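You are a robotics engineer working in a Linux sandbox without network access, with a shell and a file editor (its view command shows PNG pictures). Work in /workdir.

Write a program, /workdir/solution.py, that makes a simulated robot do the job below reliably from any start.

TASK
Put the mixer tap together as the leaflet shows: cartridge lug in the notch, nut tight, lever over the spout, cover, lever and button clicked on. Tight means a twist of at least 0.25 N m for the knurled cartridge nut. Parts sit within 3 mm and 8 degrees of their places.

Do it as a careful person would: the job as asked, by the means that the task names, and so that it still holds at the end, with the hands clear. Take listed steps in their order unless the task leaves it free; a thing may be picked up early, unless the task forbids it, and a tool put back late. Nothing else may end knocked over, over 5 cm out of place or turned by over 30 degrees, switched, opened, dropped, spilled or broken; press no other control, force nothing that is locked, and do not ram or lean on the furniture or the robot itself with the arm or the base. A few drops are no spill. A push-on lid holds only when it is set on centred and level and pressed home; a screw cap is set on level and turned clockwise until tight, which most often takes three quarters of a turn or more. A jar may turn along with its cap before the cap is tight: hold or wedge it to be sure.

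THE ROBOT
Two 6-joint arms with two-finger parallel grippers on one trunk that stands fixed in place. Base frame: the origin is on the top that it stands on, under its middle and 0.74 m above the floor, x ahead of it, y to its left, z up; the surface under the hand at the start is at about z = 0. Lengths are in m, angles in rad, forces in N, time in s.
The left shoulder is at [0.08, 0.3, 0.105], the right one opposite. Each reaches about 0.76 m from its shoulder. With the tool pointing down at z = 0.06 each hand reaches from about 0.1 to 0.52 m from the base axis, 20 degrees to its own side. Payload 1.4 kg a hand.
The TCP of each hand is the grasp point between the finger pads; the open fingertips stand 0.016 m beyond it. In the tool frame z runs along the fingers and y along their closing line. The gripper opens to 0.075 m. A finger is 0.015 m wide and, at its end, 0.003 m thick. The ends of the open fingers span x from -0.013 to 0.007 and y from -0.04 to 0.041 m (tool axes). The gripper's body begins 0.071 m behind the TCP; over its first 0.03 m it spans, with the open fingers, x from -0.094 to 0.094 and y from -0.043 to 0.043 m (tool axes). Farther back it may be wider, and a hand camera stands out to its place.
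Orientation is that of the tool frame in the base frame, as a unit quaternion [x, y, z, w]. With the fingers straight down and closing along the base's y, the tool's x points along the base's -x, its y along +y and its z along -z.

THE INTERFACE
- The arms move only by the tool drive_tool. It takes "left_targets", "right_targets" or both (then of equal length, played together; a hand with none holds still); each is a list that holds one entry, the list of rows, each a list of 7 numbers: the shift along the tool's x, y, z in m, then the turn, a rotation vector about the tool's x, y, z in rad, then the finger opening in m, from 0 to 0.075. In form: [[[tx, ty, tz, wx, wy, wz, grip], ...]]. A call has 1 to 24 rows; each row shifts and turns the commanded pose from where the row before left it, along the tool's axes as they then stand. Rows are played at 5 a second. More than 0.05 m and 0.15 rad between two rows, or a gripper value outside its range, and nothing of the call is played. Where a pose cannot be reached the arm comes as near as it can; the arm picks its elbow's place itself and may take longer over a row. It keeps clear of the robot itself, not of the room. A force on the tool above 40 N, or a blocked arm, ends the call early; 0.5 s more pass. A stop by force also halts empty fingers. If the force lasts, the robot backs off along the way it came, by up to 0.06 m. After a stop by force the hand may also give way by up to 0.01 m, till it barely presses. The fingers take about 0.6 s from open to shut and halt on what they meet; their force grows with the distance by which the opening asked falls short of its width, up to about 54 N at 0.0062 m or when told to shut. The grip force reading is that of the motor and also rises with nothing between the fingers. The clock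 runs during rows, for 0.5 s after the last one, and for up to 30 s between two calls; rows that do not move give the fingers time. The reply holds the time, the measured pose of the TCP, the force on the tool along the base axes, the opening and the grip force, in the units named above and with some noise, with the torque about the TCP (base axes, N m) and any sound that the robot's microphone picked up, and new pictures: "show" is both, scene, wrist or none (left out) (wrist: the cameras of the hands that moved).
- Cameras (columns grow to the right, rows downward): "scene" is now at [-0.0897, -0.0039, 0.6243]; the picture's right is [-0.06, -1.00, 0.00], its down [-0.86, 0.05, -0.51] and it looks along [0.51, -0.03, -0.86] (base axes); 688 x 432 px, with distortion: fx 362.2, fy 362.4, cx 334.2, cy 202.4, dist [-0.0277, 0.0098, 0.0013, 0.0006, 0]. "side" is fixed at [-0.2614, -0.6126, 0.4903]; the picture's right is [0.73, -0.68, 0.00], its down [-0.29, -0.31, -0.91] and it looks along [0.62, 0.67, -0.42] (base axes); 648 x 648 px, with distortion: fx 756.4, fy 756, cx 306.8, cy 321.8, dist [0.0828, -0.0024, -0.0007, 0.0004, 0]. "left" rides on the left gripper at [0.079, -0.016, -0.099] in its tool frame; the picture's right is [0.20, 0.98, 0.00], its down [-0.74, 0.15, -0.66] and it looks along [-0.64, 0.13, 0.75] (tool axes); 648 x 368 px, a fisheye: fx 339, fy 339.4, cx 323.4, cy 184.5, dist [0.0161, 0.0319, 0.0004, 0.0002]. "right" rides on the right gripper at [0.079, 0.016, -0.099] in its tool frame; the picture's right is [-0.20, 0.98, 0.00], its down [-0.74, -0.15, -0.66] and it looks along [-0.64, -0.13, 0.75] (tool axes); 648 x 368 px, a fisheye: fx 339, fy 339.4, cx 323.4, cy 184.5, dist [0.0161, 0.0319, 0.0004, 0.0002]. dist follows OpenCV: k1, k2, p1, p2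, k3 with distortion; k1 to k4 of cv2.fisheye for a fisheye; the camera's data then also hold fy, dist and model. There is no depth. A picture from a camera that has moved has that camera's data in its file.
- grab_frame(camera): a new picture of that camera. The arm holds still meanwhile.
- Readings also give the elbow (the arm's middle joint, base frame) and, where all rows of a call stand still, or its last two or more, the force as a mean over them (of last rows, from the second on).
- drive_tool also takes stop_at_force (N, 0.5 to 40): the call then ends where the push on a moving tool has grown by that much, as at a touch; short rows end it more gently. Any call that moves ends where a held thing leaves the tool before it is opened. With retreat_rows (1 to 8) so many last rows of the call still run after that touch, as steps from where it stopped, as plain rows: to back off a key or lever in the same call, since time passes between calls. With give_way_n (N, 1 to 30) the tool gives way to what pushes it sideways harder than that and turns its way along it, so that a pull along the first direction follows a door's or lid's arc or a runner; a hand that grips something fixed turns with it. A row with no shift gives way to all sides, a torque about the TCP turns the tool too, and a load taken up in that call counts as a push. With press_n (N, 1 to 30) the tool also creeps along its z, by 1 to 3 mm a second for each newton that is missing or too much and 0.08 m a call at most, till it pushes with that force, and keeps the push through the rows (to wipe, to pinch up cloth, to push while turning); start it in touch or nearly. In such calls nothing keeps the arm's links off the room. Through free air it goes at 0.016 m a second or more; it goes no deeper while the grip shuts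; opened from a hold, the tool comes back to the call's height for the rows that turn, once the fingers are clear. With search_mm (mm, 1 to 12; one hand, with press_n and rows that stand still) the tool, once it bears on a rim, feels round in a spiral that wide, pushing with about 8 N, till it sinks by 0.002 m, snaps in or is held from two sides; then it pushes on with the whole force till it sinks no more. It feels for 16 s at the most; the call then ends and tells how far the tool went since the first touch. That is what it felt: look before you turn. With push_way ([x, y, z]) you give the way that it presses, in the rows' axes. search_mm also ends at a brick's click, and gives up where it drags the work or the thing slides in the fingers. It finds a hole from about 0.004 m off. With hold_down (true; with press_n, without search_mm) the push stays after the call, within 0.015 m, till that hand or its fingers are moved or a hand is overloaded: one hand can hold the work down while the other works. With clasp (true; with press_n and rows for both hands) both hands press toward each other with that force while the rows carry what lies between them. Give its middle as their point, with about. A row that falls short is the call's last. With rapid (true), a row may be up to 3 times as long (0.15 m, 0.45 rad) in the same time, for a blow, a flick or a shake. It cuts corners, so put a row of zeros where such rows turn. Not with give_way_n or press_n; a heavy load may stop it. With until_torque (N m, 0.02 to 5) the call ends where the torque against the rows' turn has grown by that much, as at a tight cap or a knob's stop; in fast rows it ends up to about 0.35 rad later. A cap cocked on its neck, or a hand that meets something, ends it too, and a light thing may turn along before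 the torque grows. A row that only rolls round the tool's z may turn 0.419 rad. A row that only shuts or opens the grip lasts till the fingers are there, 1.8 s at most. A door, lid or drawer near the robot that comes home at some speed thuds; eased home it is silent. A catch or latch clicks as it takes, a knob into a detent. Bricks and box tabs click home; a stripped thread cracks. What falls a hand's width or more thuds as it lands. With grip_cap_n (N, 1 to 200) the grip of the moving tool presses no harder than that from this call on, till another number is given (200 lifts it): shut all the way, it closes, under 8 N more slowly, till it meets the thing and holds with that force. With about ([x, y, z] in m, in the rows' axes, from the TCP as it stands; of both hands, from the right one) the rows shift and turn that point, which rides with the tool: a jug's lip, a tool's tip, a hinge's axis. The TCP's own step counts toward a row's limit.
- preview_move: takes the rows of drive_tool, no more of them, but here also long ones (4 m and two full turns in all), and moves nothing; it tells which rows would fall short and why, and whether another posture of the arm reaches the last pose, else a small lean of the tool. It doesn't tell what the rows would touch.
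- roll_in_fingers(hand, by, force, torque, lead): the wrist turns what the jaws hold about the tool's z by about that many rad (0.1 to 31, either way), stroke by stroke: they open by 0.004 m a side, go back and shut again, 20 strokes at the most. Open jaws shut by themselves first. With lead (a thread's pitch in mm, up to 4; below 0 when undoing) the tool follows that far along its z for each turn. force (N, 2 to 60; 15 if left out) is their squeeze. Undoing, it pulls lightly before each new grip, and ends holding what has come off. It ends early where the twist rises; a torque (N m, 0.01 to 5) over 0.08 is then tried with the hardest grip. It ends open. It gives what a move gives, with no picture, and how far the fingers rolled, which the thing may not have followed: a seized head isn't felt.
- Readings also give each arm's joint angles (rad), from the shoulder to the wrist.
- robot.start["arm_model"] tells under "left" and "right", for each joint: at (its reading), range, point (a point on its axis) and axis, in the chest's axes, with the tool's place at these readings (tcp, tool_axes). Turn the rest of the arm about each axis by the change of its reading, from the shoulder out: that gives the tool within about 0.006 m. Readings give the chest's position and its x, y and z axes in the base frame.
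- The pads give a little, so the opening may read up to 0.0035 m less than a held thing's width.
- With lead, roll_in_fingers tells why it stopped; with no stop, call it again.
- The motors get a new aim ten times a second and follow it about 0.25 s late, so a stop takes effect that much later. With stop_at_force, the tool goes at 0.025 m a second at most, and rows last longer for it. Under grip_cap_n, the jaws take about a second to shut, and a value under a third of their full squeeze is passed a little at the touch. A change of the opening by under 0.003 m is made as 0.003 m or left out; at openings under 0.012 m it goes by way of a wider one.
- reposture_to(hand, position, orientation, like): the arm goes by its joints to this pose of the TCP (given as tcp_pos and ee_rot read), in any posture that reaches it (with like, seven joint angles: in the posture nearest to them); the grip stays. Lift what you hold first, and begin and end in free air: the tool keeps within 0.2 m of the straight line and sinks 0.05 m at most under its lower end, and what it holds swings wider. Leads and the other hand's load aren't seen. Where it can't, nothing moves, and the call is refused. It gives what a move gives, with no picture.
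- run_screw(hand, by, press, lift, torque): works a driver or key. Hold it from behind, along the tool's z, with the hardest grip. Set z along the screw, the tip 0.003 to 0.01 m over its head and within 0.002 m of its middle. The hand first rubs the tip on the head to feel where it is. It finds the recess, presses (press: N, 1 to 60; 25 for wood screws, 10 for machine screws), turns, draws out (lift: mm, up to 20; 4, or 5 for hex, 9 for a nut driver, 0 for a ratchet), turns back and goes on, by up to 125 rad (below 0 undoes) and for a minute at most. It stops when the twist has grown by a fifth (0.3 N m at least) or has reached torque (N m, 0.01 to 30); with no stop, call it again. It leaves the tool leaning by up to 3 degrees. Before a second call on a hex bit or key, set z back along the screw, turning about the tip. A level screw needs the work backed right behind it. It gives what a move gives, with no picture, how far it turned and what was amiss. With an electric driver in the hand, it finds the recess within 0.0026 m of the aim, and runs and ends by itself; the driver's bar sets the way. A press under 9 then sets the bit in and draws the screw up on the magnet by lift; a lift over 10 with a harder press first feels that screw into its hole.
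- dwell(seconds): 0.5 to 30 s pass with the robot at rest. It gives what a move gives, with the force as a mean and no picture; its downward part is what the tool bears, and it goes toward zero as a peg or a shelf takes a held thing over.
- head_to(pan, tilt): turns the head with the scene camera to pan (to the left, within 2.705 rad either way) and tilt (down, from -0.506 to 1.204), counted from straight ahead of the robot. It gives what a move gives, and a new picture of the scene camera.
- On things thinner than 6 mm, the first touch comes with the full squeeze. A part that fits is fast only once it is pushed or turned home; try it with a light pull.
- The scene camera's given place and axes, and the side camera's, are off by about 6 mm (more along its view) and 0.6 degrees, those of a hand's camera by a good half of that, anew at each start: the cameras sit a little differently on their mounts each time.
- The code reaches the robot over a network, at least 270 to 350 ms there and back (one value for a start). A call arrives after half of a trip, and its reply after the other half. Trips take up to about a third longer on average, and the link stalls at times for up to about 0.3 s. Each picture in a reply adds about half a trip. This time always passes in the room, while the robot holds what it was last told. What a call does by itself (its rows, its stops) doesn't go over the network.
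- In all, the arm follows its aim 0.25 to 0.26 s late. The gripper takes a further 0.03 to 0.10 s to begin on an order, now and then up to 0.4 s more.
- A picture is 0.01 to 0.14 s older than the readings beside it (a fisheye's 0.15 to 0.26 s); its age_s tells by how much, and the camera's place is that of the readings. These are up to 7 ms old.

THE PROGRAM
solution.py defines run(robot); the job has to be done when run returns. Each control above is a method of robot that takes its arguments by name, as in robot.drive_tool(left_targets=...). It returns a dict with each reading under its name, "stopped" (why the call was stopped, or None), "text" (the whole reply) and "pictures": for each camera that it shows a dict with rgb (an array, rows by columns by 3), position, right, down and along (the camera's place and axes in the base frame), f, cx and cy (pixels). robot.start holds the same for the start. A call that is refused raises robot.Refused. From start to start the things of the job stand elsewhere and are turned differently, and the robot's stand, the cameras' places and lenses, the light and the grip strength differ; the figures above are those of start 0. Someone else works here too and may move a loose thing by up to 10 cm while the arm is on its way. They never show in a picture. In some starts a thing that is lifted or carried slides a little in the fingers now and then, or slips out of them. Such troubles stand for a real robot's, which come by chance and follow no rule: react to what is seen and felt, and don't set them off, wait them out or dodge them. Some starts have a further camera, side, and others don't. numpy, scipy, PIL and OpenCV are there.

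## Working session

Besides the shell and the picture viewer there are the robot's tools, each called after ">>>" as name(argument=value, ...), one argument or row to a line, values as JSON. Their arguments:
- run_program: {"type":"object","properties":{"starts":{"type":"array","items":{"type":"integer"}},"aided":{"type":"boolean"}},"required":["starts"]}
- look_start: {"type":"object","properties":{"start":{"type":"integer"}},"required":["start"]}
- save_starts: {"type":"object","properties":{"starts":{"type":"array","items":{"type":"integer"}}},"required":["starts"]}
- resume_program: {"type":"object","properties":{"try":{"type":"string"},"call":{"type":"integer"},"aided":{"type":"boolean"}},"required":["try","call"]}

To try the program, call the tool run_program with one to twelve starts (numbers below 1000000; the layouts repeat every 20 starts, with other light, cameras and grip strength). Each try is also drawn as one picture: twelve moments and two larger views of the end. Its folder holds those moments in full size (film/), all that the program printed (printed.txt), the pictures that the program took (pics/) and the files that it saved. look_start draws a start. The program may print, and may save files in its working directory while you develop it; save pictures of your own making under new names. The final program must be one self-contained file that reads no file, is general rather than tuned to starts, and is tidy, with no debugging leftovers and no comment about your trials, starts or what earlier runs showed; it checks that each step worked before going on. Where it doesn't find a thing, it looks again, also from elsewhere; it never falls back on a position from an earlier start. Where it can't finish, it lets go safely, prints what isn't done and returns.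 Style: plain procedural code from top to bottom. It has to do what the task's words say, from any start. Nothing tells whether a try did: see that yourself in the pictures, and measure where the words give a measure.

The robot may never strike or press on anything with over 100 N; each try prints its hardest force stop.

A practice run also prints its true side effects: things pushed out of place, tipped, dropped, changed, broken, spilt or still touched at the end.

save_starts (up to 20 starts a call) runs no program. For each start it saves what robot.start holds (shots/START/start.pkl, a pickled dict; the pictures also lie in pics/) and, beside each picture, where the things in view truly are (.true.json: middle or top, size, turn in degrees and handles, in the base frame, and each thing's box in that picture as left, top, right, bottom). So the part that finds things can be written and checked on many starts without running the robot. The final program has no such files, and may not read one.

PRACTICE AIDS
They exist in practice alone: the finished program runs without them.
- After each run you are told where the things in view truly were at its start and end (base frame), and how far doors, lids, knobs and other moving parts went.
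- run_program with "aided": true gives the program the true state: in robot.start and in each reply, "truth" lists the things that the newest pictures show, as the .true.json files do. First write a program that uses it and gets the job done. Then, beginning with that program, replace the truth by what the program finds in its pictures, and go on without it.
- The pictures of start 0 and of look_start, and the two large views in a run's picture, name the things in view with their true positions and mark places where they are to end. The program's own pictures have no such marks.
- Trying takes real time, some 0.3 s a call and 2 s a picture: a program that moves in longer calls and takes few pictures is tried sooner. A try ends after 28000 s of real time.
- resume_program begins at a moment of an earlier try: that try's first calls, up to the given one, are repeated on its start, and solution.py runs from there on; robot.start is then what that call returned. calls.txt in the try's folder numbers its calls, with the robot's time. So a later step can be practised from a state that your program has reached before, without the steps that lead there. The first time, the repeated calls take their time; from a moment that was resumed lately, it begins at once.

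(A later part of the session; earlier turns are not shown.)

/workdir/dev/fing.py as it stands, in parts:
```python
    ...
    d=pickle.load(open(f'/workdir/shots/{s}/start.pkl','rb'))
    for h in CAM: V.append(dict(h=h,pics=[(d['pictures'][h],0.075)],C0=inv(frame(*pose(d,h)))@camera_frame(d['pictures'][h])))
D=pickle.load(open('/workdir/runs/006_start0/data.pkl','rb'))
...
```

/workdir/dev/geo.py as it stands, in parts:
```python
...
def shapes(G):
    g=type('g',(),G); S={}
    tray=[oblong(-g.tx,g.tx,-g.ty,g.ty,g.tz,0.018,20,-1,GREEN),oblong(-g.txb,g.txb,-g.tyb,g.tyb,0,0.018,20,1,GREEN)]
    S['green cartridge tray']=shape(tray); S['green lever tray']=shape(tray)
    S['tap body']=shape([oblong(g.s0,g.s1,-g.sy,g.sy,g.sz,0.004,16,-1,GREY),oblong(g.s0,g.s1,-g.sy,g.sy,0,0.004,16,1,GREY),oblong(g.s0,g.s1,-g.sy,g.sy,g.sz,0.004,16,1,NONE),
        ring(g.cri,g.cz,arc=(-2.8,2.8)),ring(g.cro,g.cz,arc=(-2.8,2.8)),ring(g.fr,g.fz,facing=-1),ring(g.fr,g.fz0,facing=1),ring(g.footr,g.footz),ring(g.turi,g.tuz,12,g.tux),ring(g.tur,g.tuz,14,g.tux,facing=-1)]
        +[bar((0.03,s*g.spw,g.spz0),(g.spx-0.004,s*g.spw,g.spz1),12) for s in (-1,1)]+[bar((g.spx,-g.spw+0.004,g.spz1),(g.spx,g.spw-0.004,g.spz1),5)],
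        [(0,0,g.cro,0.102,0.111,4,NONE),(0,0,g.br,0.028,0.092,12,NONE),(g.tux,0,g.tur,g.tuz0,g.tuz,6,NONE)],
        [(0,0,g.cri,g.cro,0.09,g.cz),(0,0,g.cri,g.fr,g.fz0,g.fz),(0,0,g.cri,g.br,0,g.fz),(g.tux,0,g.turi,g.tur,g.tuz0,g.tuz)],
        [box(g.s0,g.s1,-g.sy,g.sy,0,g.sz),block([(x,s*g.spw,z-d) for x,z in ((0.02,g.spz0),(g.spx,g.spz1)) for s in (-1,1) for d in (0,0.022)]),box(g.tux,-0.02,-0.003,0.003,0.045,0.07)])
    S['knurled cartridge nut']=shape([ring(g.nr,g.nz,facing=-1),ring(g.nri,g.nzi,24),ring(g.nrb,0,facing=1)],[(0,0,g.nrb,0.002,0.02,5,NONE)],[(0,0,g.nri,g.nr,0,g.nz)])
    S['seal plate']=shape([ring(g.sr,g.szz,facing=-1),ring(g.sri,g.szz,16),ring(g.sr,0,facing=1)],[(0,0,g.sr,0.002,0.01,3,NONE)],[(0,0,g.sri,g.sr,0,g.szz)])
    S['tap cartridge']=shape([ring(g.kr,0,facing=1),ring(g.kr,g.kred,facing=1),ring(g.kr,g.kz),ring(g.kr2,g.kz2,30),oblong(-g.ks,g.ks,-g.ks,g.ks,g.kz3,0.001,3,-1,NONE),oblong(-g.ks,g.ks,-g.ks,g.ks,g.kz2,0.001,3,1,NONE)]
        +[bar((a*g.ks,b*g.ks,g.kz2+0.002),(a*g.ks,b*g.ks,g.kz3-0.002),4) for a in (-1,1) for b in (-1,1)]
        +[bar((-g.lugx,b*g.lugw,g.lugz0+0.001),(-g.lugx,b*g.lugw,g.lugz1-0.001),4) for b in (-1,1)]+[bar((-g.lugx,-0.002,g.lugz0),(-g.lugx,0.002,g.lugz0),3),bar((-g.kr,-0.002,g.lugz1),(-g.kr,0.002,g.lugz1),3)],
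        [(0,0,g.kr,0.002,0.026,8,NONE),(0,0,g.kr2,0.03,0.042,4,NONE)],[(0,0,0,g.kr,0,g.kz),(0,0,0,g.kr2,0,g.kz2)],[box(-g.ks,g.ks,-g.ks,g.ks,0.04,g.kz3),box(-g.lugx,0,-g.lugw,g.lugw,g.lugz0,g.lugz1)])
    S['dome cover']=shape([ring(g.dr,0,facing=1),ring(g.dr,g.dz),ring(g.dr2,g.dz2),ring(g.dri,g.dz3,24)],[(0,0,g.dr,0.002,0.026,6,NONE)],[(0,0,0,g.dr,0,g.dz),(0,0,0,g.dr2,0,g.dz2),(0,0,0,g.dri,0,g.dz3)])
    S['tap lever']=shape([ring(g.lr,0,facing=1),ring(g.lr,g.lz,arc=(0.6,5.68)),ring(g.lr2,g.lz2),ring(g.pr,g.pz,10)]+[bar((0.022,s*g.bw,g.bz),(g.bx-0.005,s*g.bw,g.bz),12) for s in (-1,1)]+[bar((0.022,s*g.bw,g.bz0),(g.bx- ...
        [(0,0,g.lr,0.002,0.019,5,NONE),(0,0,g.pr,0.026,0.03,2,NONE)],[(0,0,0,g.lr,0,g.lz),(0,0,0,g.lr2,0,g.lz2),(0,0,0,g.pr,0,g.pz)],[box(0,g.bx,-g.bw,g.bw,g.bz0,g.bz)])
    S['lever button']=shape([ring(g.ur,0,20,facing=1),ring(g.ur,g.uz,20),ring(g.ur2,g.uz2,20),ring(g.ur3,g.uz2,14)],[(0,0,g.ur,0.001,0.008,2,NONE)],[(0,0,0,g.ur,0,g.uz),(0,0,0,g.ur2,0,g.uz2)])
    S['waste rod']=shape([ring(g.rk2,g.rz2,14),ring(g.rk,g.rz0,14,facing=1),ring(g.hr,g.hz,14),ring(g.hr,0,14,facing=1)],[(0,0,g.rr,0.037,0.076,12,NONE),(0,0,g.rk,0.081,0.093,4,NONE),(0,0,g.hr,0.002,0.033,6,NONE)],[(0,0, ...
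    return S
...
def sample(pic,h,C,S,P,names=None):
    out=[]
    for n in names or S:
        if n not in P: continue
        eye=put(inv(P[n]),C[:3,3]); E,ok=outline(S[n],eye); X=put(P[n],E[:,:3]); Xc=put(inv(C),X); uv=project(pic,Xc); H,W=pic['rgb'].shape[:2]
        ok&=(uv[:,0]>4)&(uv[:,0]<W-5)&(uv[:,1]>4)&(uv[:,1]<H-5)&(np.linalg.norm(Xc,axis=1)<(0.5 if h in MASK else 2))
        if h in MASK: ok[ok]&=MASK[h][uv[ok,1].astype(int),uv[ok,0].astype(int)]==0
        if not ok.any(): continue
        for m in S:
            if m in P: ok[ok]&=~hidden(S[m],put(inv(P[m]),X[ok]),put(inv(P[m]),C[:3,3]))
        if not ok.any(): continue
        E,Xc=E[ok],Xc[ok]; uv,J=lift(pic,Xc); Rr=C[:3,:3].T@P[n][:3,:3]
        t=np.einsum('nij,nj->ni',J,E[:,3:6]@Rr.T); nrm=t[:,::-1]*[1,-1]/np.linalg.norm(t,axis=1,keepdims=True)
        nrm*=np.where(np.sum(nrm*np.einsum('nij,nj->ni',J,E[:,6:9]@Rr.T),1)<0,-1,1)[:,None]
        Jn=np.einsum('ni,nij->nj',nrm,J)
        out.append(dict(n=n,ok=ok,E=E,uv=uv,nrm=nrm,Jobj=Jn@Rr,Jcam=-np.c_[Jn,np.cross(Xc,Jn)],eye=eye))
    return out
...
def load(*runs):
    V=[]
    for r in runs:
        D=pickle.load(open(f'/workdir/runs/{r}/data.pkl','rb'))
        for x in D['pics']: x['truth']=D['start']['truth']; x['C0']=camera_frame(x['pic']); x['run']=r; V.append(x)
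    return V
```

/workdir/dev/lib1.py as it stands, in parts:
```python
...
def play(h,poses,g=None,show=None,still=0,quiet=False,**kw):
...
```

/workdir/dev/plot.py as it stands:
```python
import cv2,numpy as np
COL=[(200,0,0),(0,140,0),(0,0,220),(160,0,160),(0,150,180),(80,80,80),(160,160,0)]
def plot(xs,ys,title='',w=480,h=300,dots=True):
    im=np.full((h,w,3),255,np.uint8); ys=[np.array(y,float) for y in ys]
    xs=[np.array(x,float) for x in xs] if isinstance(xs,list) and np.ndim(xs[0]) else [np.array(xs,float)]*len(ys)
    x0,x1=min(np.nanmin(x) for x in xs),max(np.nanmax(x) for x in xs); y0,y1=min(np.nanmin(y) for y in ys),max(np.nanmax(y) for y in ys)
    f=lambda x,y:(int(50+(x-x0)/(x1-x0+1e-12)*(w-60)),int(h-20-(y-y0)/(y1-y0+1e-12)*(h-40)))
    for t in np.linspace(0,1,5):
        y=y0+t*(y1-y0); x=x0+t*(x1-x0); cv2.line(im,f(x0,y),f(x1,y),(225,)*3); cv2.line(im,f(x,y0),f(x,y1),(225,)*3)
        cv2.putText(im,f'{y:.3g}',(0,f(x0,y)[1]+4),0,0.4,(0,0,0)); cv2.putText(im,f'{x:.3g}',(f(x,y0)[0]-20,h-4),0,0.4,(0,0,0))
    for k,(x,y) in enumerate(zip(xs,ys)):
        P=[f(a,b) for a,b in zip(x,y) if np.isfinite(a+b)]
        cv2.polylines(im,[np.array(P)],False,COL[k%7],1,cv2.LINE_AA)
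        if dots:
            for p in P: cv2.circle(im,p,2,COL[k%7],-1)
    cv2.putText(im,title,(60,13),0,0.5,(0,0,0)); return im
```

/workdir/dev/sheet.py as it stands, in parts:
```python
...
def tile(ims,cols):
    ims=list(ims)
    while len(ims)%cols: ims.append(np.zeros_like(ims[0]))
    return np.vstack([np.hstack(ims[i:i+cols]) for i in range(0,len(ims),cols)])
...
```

```bash
mkdir -p /workdir/src && cd /workdir/src && cat > a_frames.py <<'EOF'
"""Puts the mixer tap together: seal, cartridge, nut, cover, lever, button and waste rod.

Edge models of the things are fitted to the pictures, and a Kalman filter keeps the poses of the things,
the cameras and the hands in agreement. Poses are 4 x 4 frames in metres; shapes are written in millimetres.
"""
import cv2
import numpy as np
from scipy.spatial import ConvexHull
from scipy.spatial.transform import Rotation

MM = 0.001
DEG = np.pi / 180
HANDS = ("left", "right")
RANDOM = np.random.default_rng(0)
NOW = {}  # the robot, its newest reply, and each hand's joint readings and commanded pose


class Trouble(Exception):
    """A step did not work out."""


# ---------------------------------------------------------------- frames

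def shift(x=0.0, y=0.0, z=0.0):
    T = np.eye(4)
    T[:3, 3] = x, y, z
    return T


def turn(axis, angle):
    i, j = (axis + 1) % 3, (axis + 2) % 3
    T = np.eye(4)
    T[i, i] = T[j, j] = np.cos(angle)
    T[j, i] = np.sin(angle)
    T[i, j] = -T[j, i]
    return T


def nudge(d):
    """The frame of a shift d[:3] and a rotation vector d[3:]."""
    T = shift(*d[:3])
    T[:3, :3] = Rotation.from_rotvec(np.array(d[3:], float)).as_matrix()
    return T


def twist(T):
    return np.r_[T[:3, 3], Rotation.from_matrix(T[:3, :3]).as_rotvec()]


def inv(T):
    out = np.eye(4)
    out[:3, :3] = T[:3, :3].T
    out[:3, 3] = -T[:3, 3] @ T[:3, :3]
    return out


def put(T, points):
    return points @ T[:3, :3].T + T[:3, 3]


def adjoint(T):
    """Carries a small motion from the axes of T to the axes that T is given in."""
    A = np.zeros((6, 6))
    A[:3, :3] = A[3:, 3:] = T[:3, :3]
    A[:3, 3:] = np.cross(T[:3, 3], T[:3, :3].T).T
    return A


def heading(T):
    return np.arctan2(T[1, 0], T[0, 0])


def tilt(T):
    return np.arccos(min(T[2, 2], 1.0))


def wrap(angle):
    return (angle + np.pi) % (2 * np.pi) - np.pi


def upright(x, y, z, yaw=0.0):
    return shift(x, y, z) @ turn(2, yaw)


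def between(A, B, part):
    return A @ nudge(twist(inv(A) @ B) * part)


# ---------------------------------------------------------------- arms

SHOULDER = {"left": np.array([0.06, 0.3, 0.105]), "right": np.array([0.06, -0.3, 0.105])}
JOINTS = (((0, 0, 0), 2, 0), ((0.02, 0, 0), 1, 0), ((0, 0, 0.264), 1, -90), ((0.245, 0, 0.06), 1, -90),
          ((0, 0, -0.0741), 0, 0), ((0, 0, 0), 2, 0))  # place on the link before, axis, angle at a reading of 0
DOWN = turn(1, np.pi)
TOOL = DOWN @ shift(0.0439, 0, 0.1663)
LOWEST = np.array([-2.5, -1.536, 0.035, -1.536, -1.536, -2.059])
HIGHEST = np.array([2.5, 2.059, 3.054, 1.536, 1.536, 2.059])


def links(hand, q):
    """The frames of the six links and of the tool."""
    T, out = shift(*SHOULDER[hand]), []
    for (place, axis, zero), angle in zip(JOINTS, q):
        T = T @ shift(*place) @ turn(axis, angle + zero * DEG)
        out.append(T)
    return out + [T @ TOOL]


def tool_at(hand, q):
    return links(hand, q)[6]


def jacobian(hand, q):
    """The motion of the tool for each joint, in the base's axes and about its origin."""
    frames = links(hand, q)
    axes = np.array([T[:3, joint[1]] for T, joint in zip(frames, JOINTS)])
    return np.vstack([np.cross([T[:3, 3] for T in frames[:6]], axes).T, axes.T])


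def joints_for(hand, T):
    """The joint angles of a tool pose, elbow up; NaN where it is out of reach."""
    wrist = T @ inv(TOOL)
    x, y, z = wrist[:3, 3] - SHOULDER[hand]
    swing = np.arctan2(y, x)
    R = turn(2, -swing) @ wrist
    pitch = np.arctan2(R[0, 2], R[2, 2])
    u, v = np.hypot(x, y) - 0.02 + 0.0741 * np.sin(pitch), z + 0.0741 * np.cos(pitch)
    span, upper, fore = np.hypot(u, v), 0.264, np.hypot(0.245, 0.06)
    if not 0.05 < span < upper + fore:
        return np.full(6, np.nan)
    shoulder = np.arctan2(u, v) - np.arccos((upper ** 2 + span ** 2 - fore ** 2) / (2 * upper * span))
    elbow = np.arccos((span ** 2 - upper ** 2 - fore ** 2) / (2 * upper * fore)) + np.arctan2(0.06, 0.245)
    return np.array([swing, shoulder, elbow, pitch + np.pi - shoulder - elbow,
                     -np.arcsin(np.clip(R[1, 2], -1, 1)), np.arctan2(R[1, 0], R[1, 1])])


def joint_room(q):
    return -1.0 if np.isnan(q[0]) else min((q - LOWEST).min(), (HIGHEST - q).min())


EOF
cat > b_shapes.py <<'EOF'
# ---------------------------------------------------------------- shapes
# An edge point is a row: place, tangent, outward normal, facing (1: counts only on the near side, -1: only on
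# the far side) and tint (the colour in which the inside exceeds the outside).

PLAIN, DARK, GREEN, GREY = (0, 0, 0), (-0.2, -0.2, -0.2), (-1, 1, 0), (-0.7, 0, 0.7)


def edge_rows(points, tangent, outward, facing, tint):
    rest = [np.broadcast_to(part, (len(points), np.shape(part)[-1])) for part in (tangent, outward, [facing], tint)]
    return np.hstack([points * MM] + rest)


def ring(radius, z, facing=0, tint=PLAIN, x=0.0, arc=(0, 360)):
    count = max(int((8 + 1.3 * radius) * (arc[1] - arc[0]) / 360), 3)
    a = (arc[0] + (arc[1] - arc[0]) * (np.arange(count) + 0.5) / count) * DEG
    outward = np.c_[np.cos(a), np.sin(a), 0 * a]
    return edge_rows(outward * radius + [x, 0, z], np.c_[-np.sin(a), np.cos(a), 0 * a], outward, facing, tint)


def bar(a, b, outward=(0, 0, 0), facing=0, tint=PLAIN, spacing=4.0):
    a, b = np.array(a, float), np.array(b, float)
    length = np.linalg.norm(b - a)
    count = max(int(length / spacing), 2)
    return edge_rows(a + np.outer((np.arange(count) + 0.5) / count, b - a), (b - a) / length, outward, facing, tint)


def oblong(x0, x1, y, z, cut, facing, tint=PLAIN, spacing=8.0):
    return np.vstack([bar((x0 + cut, s * y, z), (x1 - cut, s * y, z), (0, s, 0), facing, tint, spacing) for s in (-1, 1)]
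                     + [bar((x, cut - y, z), (x, y - cut, z), (s, 0, 0), facing, tint, spacing)
                        for s, x in ((-1, x0), (1, x1))])


def block(corners):
    return np.unique(ConvexHull(np.array(corners, float) * MM).equations.round(7), axis=0)


def box(x0, x1, y, z0, z1):
    return block([(x, s * y, z) for x in (x0, x1) for s in (-1, 1) for z in (z0, z1)])


def shape(edges=(), walls=(), tubes=(), blocks=()):
    """Walls (x, radius, z0, z1) give outlines; tubes (x, inner, outer, z0, z1) and blocks hide things and are solid."""
    return {"edges": np.vstack([np.zeros((0, 13)), *edges]), "walls": walls, "tubes": np.array(tubes) * MM,
            "blocks": blocks}


def finger_shape(opening):
    edges, blocks = [], []
    for s in (-1, 1):
        outer = [(x, s * (opening / MM / 2 + y), z) for x, y, z in ((6.6, 2.2, 14), (7, 6.8, -12.9), (7.3, 21.7, -49.7))]
        inner = [(x, s * (opening / MM / 2 + y), z) for x, y, z in ((-4.8, -0.5, 13), (-16.6, -0.5, 0), (-55.4, 2.1, -43))]
        edges += [bar(outer[0], outer[1], (0, s, 0), 0, DARK, 2.2), bar(outer[1], outer[2], (0, s, 0), 0, DARK, 2.4)]
        if opening > 0.045:
            edges += [bar(inner[1], inner[2], (0, -s, 0), 1, DARK), bar(inner[0], inner[1], (0, -s, 0), 1, DARK)]
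        levels = [[(x, s * (opening / MM / 2 + y), z) for x in (far, 8) for y in (-1, thick)]
                  for far, thick, z in ((-6, 3.5, 15.5), (-19, 6, 0), (-31, 8, -13), (-64, 24, -50), (-64, 24, -75))]
        blocks += [block(levels[0] + levels[1] + levels[2]), block(levels[2] + levels[3] + levels[4])]
    return shape(edges, blocks=blocks + [box(-94, 20, 50, -190, -68)])


TRAY = shape([oblong(-138.6, 138.6, 92.7, 11, 18, -1, GREEN), oblong(-138.6, 138.6, 93.6, 0, 18, 1, GREEN)],
             blocks=[box(-139, 139, 94, 0, 5)])
TRAY_FLOOR = 5 * MM
SHAPES = {
    "left tray": TRAY,
    "right tray": TRAY,
    "tap": shape(
        [oblong(-64.7, 74.3, 79.5, 20.6, 4, -1, GREY), oblong(-64.7, 74.3, 79.5, 0, 4, 1, GREY),
         oblong(-64.7, 74.3, 79.5, 20.6, 4, 1), ring(18.9, 112, arc=(-160, 160)), ring(21, 112, arc=(-160, 160)),
         ring(28.6, 100, -1), ring(28.6, 99.7, 1), ring(27, 28.5), ring(5.1, 72, x=-44), ring(6.5, 72, -1, x=-44),
         bar((110.6, -10, 83), (110.6, 10, 83))] + [bar((30, s * 14.2, 74.2), (107, s * 14.2, 83)) for s in (-1, 1)],
        [(0, 21, 102, 111), (0, 24.9, 28, 92), (-44, 6.5, 40, 72)],
        [(0, 18.9, 21, 90, 112), (0, 18.9, 28.6, 96, 100), (0, 18.9, 24.9, 0, 100), (-44, 5, 6.5, 20, 72)],
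        [box(-64.7, 74.3, 79.5, 0, 20.6), box(-44, -20, 3, 45, 70),
         block([(x, s * 14.2, z - d) for x, z in ((20, 74), (111, 83)) for s in (-1, 1) for d in (0, 22)])]),
    "seal": shape([ring(16.8, 12, -1), ring(6.5, 12), ring(16.8, 0, 1)], [(0, 16.8, 2, 10)], [(0, 6.5, 16.8, 0, 12)]),
    "cartridge": shape(
        [ring(17.6, 0, 1), ring(17.6, 11.5, 1), ring(17.6, 26.7), ring(12.2, 41.1), oblong(-4.2, 4.2, 4.2, 58, 1, -1),
         oblong(-4.2, 4.2, 4.2, 41.1, 1, 1), bar((-20.3, -2, 9.4), (-20.3, 2, 9.4)), bar((-17.6, -2, 23.7), (-17.6, 2, 23.7))]
        + [bar((a * 4.2, b * 4.2, 43), (a * 4.2, b * 4.2, 56), spacing=3) for a in (-1, 1) for b in (-1, 1)]
        + [bar((-20.3, b * 3.3, 10.5), (-20.3, b * 3.3, 22.5), spacing=3) for b in (-1, 1)],
        [(0, 17.6, 2, 26), (0, 12.2, 29, 41)], [(0, 0, 17.6, 0, 26.7), (0, 0, 12.2, 0, 41.1)],
        [box(-4.2, 4.2, 4.2, 40, 58), box(-20.3, 0, 3.3, 9.4, 23.7)]),
    "nut": shape([ring(24.9, 23.7, -1), ring(12.6, 24.2), ring(25, 0, 1)], [(0, 25, 2, 21)], [(0, 12.6, 25, 0, 24)]),
    "cover": shape([ring(28.6, 0, 1), ring(28.6, 28.7), ring(26.2, 33.3), ring(13.3, 37)], [(0, 28.6, 2, 26)],
                   [(0, 13.3, 28.6, 0, 28.7), (0, 13.3, 26.2, 0, 33.3), (0, 13.3, 15, 0, 37)]),
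    "lever": shape(
        [ring(21, 0, 1), ring(21, 21.7, arc=(35, 325)), ring(18, 24.7), ring(3.9, 31), bar((85.7, -7, 21.3), (85.7, 7, 21.3))]
        + [bar((22, s * 9.7, 21.3), (81, s * 9.7, 21.3)) for s in (-1, 1)]
        + [bar((22, s * 9.7, 16.2), (81, s * 9.7, 16.2), (0, s, 0), 1) for s in (-1, 1)],
        [(0, 21, 2, 19), (0, 3.9, 26, 30)], [(0, 0, 21, 0, 21.7), (0, 0, 18, 0, 24.7), (0, 0, 3.9, 0, 31)],
        [box(0, 85.7, 9.7, 16.2, 21.3)]),
    "button": shape([ring(9.3, 0, 1), ring(9.3, 9.6), ring(7.8, 11), ring(4.1, 11)], [(0, 9.3, 1, 8)],
                    [(0, 0, 9.3, 0, 9.6), (0, 0, 7.8, 0, 11)]),
    "rod": shape([ring(4.9, 96), ring(6.7, 79.8, 1)], [(0, 2.4, 1, 78), (0, 6.7, 81, 93)],
                 [(0, 0, 6.7, 79.8, 96), (0, 0, 2.4, 0, 90)]),
    "rod stand": shape([ring(7.2, 34.4), ring(7.2, 0, 1)], [(0, 7.2, 2, 33)], [(0, 0, 7.2, 0, 34.4)]),
}
PARTS = ("seal", "cartridge", "nut", "cover", "lever", "button", "rod")


def outline(model, eye):
    """The edge points that can show from a viewpoint in the shape's axes."""
    rows = [model["edges"]]
    for x, radius, z0, z1 in model["walls"]:
        dx, dy = eye[0] / MM - x, eye[1] / MM
        for s in (-1, 1):
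            a = np.arctan2(dy, dx) + s * np.arccos(radius / max(np.hypot(dx, dy), radius))
            out = np.array([np.cos(a), np.sin(a), 0])
            rows.append(bar(out * radius + [x, 0, z0], out * radius + [x, 0, z1], out, spacing=3.0))
    rows = np.vstack(rows)
    return rows[rows[:, 9] * np.sum(rows[:, 6:9] * (eye - rows[:, :3]), 1) >= 0]


def hidden(model, points, eye, skin=0.6 * MM):
    """Which points the shape hides from the eye, all in the shape's axes."""
    way = eye - points + 1e-12
    out = np.zeros(len(points), bool)
    for x, inner, outer, z0, z1 in model["tubes"]:
        low, high = np.sort((np.array([[z0 + skin], [z1 - skin]]) - points[:, 2]) / way[:, 2], 0)
        flat, speed = points[:, :2] - [x, 0], np.sum(way[:, :2] ** 2, 1)
        nearest = -np.sum(flat * way[:, :2], 1) / speed
        miss = np.sum(flat ** 2, 1) - speed * nearest ** 2
        half = np.sqrt(np.maximum((outer - skin) ** 2 - miss, 0) / speed)
        enter, leave = np.maximum(np.maximum(low, nearest - half), 0), np.minimum(np.minimum(high, nearest + half), 1)
        bore = np.sqrt(np.maximum((inner + skin) ** 2 - miss, 0) / speed) if inner else -1
        out |= (leave > enter) & ((enter < nearest - bore) | (leave > nearest + bore))
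    for planes in model["blocks"]:
        speed = way @ planes[:, :3].T
        cross = -(points @ planes[:, :3].T + planes[:, 3] + skin) / speed
        out |= np.where(speed > 0, cross, 1).min(1).clip(max=1) > np.where(speed < 0, cross, 0).max(1).clip(min=0)
    return out


def distance(model, points):
    """About how far the points, in the shape's axes, lie outside it."""
    out = np.full(len(points), 1.0)
    for x, _, outer, z0, z1 in model["tubes"]:
        side, end = np.hypot(points[:, 0] - x, points[:, 1]) - outer, np.maximum(z0 - points[:, 2], points[:, 2] - z1)
        out = np.minimum(out, np.hypot(side.clip(min=0), end.clip(min=0)) + np.maximum(side, end).clip(max=0))
    for planes in model["blocks"]:
        out = np.minimum(out, (points @ planes[:, :3].T + planes[:, 3]).max(1))
    return out


EOF
cat > c_filter.py <<'EOF'
# ---------------------------------------------------------------- what is believed about the poses
# Each frame hangs on a parent (None: the table) and has six slots in one covariance. A hand's slots are joint
# errors: a fixed zero error, and a play that changes as the arm moves.

FRAMES = [hand + kind for hand in HANDS for kind in ("", " zero", " camera", " fingers")] + ["scene camera", *SHAPES]
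SLOTS = {name: slice(6 * i, 6 * i + 6) for i, name in enumerate(FRAMES)}
COVARIANCE = np.zeros((6 * len(FRAMES), 6 * len(FRAMES)))
PARENT, LOCAL = {}, {}
JOINT_ERROR = {hand + kind: np.zeros(6) for hand in HANDS for kind in ("", " zero")}
PLAY = np.full(6, 0.3 * DEG)


def spread(across, up, lean, yaw):
    """A covariance from standard deviations in millimetres and degrees."""
    return np.diag(np.array([across * MM, across * MM, up * MM, lean * DEG, lean * DEG, yaw * DEG]) ** 2)


def joint_error(hand):
    return JOINT_ERROR[hand] + JOINT_ERROR[hand + " zero"]


def true_joints(hand):
    return NOW[hand + " joints"] + joint_error(hand)


def pose(name):
    if name is None:
        return np.eye(4)
    return tool_at(name, true_joints(name)) if name in HANDS else pose(PARENT[name]) @ LOCAL[name]


def relative(name, other):
    return inv(pose(other)) @ pose(name)


def leverage(name):
    """How the errors in all slots move a frame, in the base's axes."""
    G = np.zeros((6, len(COVARIANCE)))
    while name is not None and name not in HANDS:
        G[:, SLOTS[name]] = adjoint(pose(name))
        name = PARENT[name]
    if name is not None:
        G[:, SLOTS[name]] = G[:, SLOTS[name + " zero"]] = jacobian(name, true_joints(name))
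    return G


def relative_leverage(name, other):
    return adjoint(inv(pose(name))) @ (leverage(name) - leverage(other))


def doubt(name, other):
    """The covariance of a frame's pose against another's, in its own axes."""
    G = relative_leverage(name, other)
    return G @ COVARIANCE @ G.T


def believe(name, parent, local, covariance):
    """Starts the belief about a frame afresh."""
    PARENT[name], LOCAL[name] = parent, local
    COVARIANCE[SLOTS[name]] = COVARIANCE[:, SLOTS[name]] = 0
    loosen(name, covariance)


def loosen(name, covariance):
    COVARIANCE[SLOTS[name], SLOTS[name]] += covariance


def rehang(name, parent):
    """Hangs a frame on another parent, just where it is."""
    change = np.eye(len(COVARIANCE))
    change[SLOTS[name]] = relative_leverage(name, parent)
    COVARIANCE[:] = change @ COVARIANCE @ change.T
    PARENT[name], LOCAL[name] = parent, relative(name, parent)


def learn(G, prior, found, information):
    """Takes in that a pose with this leverage and prior covariance was found this far from the belief."""
    gain = np.linalg.solve(prior, G @ COVARIANCE).T
    step = gain @ found
    COVARIANCE[:] -= gain @ (prior - np.linalg.inv(np.linalg.inv(prior) + information)) @ gain.T
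    COVARIANCE[:] = (COVARIANCE + COVARIANCE.T) / 2
    for name in LOCAL:
        LOCAL[name] = LOCAL[name] @ nudge(step[SLOTS[name]])
    for name in JOINT_ERROR:
        JOINT_ERROR[name] += step[SLOTS[name]]


def take_reply(reply):
    """Notes the readings of a reply; the farther an arm has gone, the less is known of its play."""
    NOW["reply"] = reply
    for hand, side in zip(HANDS, (-1, 1)):
        a = reply[hand + "_joint angles"]
        q = np.array([side * a[0], a[1], a[3], a[4], side * (np.pi / 2 - a[5]), -side * a[6]])
        read = shift(*reply[hand + "_tcp_pos"])
        q += np.linalg.lstsq(np.vstack([(adjoint(inv(read)) @ jacobian(hand, q))[:3], 0.3 * np.eye(6)]),
                             np.r_[read[:3, 3] - tool_at(hand, q)[:3, 3], np.zeros(6)], rcond=None)[0]
        moved = np.abs(q - NOW.get(hand + " joints", q))
        keep = np.exp(-moved.max() / 0.6 - 0.15 * np.minimum(moved / (0.4 * DEG), 1))
        JOINT_ERROR[hand] *= keep
        COVARIANCE[SLOTS[hand]] *= keep[:, None]
        COVARIANCE[:, SLOTS[hand]] *= keep
        loosen(hand, np.diag((1 - keep ** 2) * PLAY ** 2))
        NOW[hand + " joints"], NOW[hand + " opening"] = q, reply[hand + "_gripper_width"]
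        SHAPES[hand + " fingers"] = finger_shape(NOW[hand + " opening"])


def camera_frame(picture):
    u, _, v = np.linalg.svd(np.c_[picture["right"], picture["down"], picture["along"]])
    T = shift(*picture["position"])
    T[:3, :3] = u @ v
    return T


def begin(robot):
    NOW["robot"] = robot
    take_reply(robot.start)
    pictures = robot.start["pictures"]
    believe("scene camera", None, camera_frame(pictures["scene"]), spread(5, 8, 0.6, 0.6))
    for hand in HANDS:
        loosen(hand, np.diag(PLAY ** 2))
        loosen(hand + " zero", np.eye(6) * (1.5 * DEG) ** 2)
        believe(hand + " camera", hand, inv(pose(hand)) @ camera_frame(pictures[hand]), spread(3.5, 3.5, 0.35, 0.35))
        believe(hand + " fingers", hand, np.eye(4), spread(0, 0, 0, 0))
        NOW[hand + " aim"], NOW[hand + " grip"] = pose(hand), NOW[hand + " opening"]


EOF
cat > d_vision.py <<'EOF'
# ---------------------------------------------------------------- fitting the shapes to pictures

def project(picture, points):
    """Pixels of points given in the camera's axes."""
    k = picture["dist"]
    x, y, z = np.moveaxis(points, -1, 0)
    r = np.hypot(x, y) + 1e-9
    if picture["model"] == "fisheye":
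        t = np.minimum(np.arctan2(r, z), 1.6)
        t2 = t * t
        scale = t * (1 + t2 * (k[0] + t2 * (k[1] + t2 * (k[2] + t2 * k[3])))) / r
        u, v = x * scale, y * scale
    else:
        x, y = x / np.maximum(z, r / 2), y / np.maximum(z, r / 2)
        r2 = x * x + y * y
        scale = 1 + r2 * (k[0] + r2 * (k[1] + r2 * k[4]))
        u = x * scale + 2 * k[2] * x * y + k[3] * (r2 + 2 * x * x)
        v = y * scale + 2 * k[3] * x * y + k[2] * (r2 + 2 * y * y)
    return np.stack([u * picture["f"] + picture["cx"], v * picture["fy"] + picture["cy"]], -1)


def inside(picture, pixels, border=4):
    height, width = picture["rgb"].shape[:2]
    return np.all((pixels > border) & (pixels < [width - 1 - border, height - 1 - border]), -1)


def colours(picture, pixels, blur):
    if blur not in picture:
        picture[blur] = cv2.GaussianBlur(picture["rgb"].astype(np.float32), (0, 0), blur)
    return cv2.remap(picture[blur], pixels.astype(np.float32), None, cv2.INTER_LINEAR, borderMode=cv2.BORDER_REPLICATE)


def unhidden(camera, name, points):
    """Which of these points, in the base frame, no other thing and no arm hides from the camera."""
    eye = pose(camera)[:3, 3]
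    clear = np.ones(len(points), bool)
    for other in SHAPES:
        if other in LOCAL and other != name and "tray" not in other:
            T = inv(pose(other))
            clear &= ~hidden(SHAPES[other], put(T, points), put(T, eye), -0.5 * MM)
    for hand in HANDS:
        if camera != hand + " camera":
            balls = arm_balls(hand, true_joints(hand), 0)[:ARM_BALLS]
            way, to = eye - points, balls[:, None, :3] - points
            along = (np.sum(to * way, 2) / np.sum(way * way, 1)).clip(0, 1)
            clear &= np.all(np.linalg.norm(to - along[..., None] * way, axis=2) > balls[:, 3:], 0)
    return clear


def visible_edges(picture, camera, name, seen):
    """The edge points of a shape that show if it has the pose `seen` in the camera's axes."""
    eye = inv(seen)[:3, 3]
    rows = outline(SHAPES[name], eye)
    rows = rows[inside(picture, project(picture, put(seen, rows[:, :3])))]
    if "fingers" not in name:
        rows = rows[~hidden(SHAPES[name], rows[:, :3], eye)]
    return rows[unhidden(camera, name, put(pose(camera) @ seen, rows[:, :3]))]


def edge_pixels(picture, seen, rows):
    """The pixels of edge points, their outward normals there, and how the pixels move with the shape's pose."""
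    pixels = project(picture, put(seen, rows[:, :3]))
    slope = np.stack([project(picture, put(seen, rows[:, :3] + 1e-5 * e)) - pixels for e in np.eye(3)], 2) / 1e-5
    normals = np.einsum("nij,nj->ni", slope, rows[:, 3:6])[:, ::-1] * [1, -1]
    normals /= np.linalg.norm(normals, axis=1, keepdims=True) + 1e-9
    normals *= np.where(np.einsum("ni,nij,nj->n", normals, slope, rows[:, 6:9]) < 0, -1, 1)[:, None]
    return pixels, normals, np.concatenate([slope, np.cross(rows[:, None, :3], slope)], 2)


def tint_agrees(inner, outer, tint):
    change = np.sum(np.log((inner + 12) / (outer + 12)) * tint, -1)
    return np.where(tint.any(-1), (change / 0.12).clip(0, 1), 1)


def edge_strength(picture, pixels, normals, tint, width):
    """How well the picture shows an edge at these pixels, give or take the width."""
    inner, outer = (colours(picture, pixels + s * width * normals, width / 2) for s in (-1, 1))
    contrast = np.sum((inner - outer) ** 2, -1) / ((inner + outer).mean(-1) / 2 + 40) ** 2
    return contrast / (contrast + 0.06) * tint_agrees(inner, outer, tint)


def probe(picture, pixels, normals, tint, reach):
    """The edges that the picture shows along each normal: their offsets and their strengths."""
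    steps = np.arange(-reach - 3, reach + 3.1, 0.5)
    lines = pixels[:, None] + steps[:, None] * normals[:, None]
    profile = sum(colours(picture, lines + t * (normals[:, ::-1] * [1, -1])[:, None], 0.7) for t in (-1.2, 0, 1.2)) / 3
    slope = np.linalg.norm(profile[:, 2:] - profile[:, :-2], axis=2)
    a, b, c = slope[:, 4:-6], slope[:, 5:-5], slope[:, 6:-4]
    contrast = (b / (profile[:, 6:-6].mean(2) + 40)) ** 2
    strength = np.where((b > a) & (b >= c), contrast / (contrast + 0.01), 0)
    offsets = steps[6:-6] + 0.25 * np.clip((c - a) / (2 * b - a - c + 1e-6), -1, 1)
    return offsets, strength * tint_agrees(profile[:, 1:-11], profile[:, 11:-1], tint[:, None])


def refine(picture, seen, rows, prior, d, widths):
    """Moves a pose onto the nearest edges. Gives its score, the move, the edges' information and their share found."""
    stiffness = np.linalg.inv(prior)
    pixels, normals, slope = edge_pixels(picture, seen @ nudge(d), rows)
    offsets, strength = probe(picture, pixels, normals, rows[:, 10:], int(2 * widths[0] + 2))
    J, step = np.einsum("ni,nij->nj", normals, slope), np.zeros(6)
    for width in np.repeat(widths, 3):
        near = strength * np.exp(-0.5 * ((offsets - (J @ step)[:, None]) / width) ** 2)
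        total = near.sum(1) + 1e-12
        weight = total / (total + 0.15) / (2 * width ** 2)
        information = J.T @ (J * weight[:, None])
        step = np.linalg.solve(information + stiffness, J.T @ (weight * np.sum(near * offsets, 1) / total) - stiffness @ d)
    d = twist(nudge(d) @ nudge(step))
    return np.log1p(total / 0.15).sum() - d @ stiffness @ d, d, information, np.mean(total / (total + 0.15))


def likely_moves(picture, seen, rows, prior, count=8):
    """Draws moves of a pose from its prior and keeps those that best meet the picture's edges."""
    rows = rows[::len(rows) // 120 + 1]
    pixels, normals, slope = edge_pixels(picture, seen, rows)
    root = np.linalg.cholesky(prior)
    slope = slope @ root
    blur = np.sqrt(np.mean(np.sum(slope ** 2, 2)))
    if blur < 1.0:
        return [np.zeros(6)]
    draws = np.zeros((1, 6))
    for size, width in ((1.2, 3.0 if blur > 6 else 2.0), (min(3 / blur, 0.6), 2.0)):
        draws = np.vstack([draws, draws[np.arange(1500) % len(draws)] + RANDOM.normal(0, size, (1500, 6))])
        moved = pixels + (draws @ slope.reshape(-1, 6).T).reshape(len(draws), -1, 2)
        score = edge_strength(picture, moved, normals, rows[:, 10:], width).sum(1) - 0.4 * np.sum(draws ** 2, 1)
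        draws, moved = draws[np.argsort(-score)[:200]], moved[np.argsort(-score)[:200]]
        kept = [0]
        for i in range(1, len(draws)):
            if len(kept) < 3 * count and np.abs(moved[kept] - moved[i]).mean((1, 2)).min() > 1.2:
                kept.append(i)
        draws = draws[kept]
    return [np.zeros(6)] + list(draws[:count] @ root.T)


def fit(picture, camera, name, least=0.5):
    """Fits a thing to a picture and learns from it. Gives the share of its edges found, or None if it isn't in view."""
    seen = relative(name, camera)
    rows = visible_edges(picture, camera, name, seen)
    if len(rows) < 12:
        return None
    G = relative_leverage(name, camera)
    prior = G @ COVARIANCE @ G.T + spread(0.15, 0.15, 0.1, 0.1)
    tries = [refine(picture, seen, rows, prior, d, (2.0, 1.3)) for d in likely_moves(picture, seen, rows, prior)]
    d = max(tries, key=lambda result: result[0])[1]
    for widths in ((1.3, 1.0), (0.8,)):
        rows = visible_edges(picture, camera, name, seen @ nudge(d))
        if len(rows) < 12:
            return None
        _, d, information, share = refine(picture, seen, rows, prior, d, widths)
    if share > least:
        learn(G, prior, d, information)
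    return share


def photograph(camera):
    return NOW["robot"].grab_frame(camera=camera)["pictures"][camera]


def look(camera, *names, picture=None):
    """Takes a picture and fits these things in it, one after the other."""
    picture = picture or photograph(camera)
    return {name: fit(picture, camera + " camera", name) or 0.0 for name in names if name in LOCAL}


EOF
```

```text
(no output)
```

```bash
cd /workdir/dev; ls ../runs/007_start0; python3 -c "
import pickle,numpy as np,cv2
from plot import plot
from sheet import tile
o=pickle.load(open('../runs/007_start0/pulse.pkl','rb'))
ims=[]
for j in range(6):
    xs=[];ys=[]
    for n in (1,2):
        a=np.degrees([(x[1][j],x[2][j]) for x in o if x[0]==n]); a=a[np.argsort(a[:,0])]; xs.append(a[:,0]); ys.append(a[:,1])
    ims.append(plot(xs,ys,'J%d'%j,w=420,h=280))
cv2.imwrite('../pics/m.png',tile(ims,3))
"
```

```text
calls.txt
film
film.png
pics
printed.txt
pulse.pkl
solution.py
```

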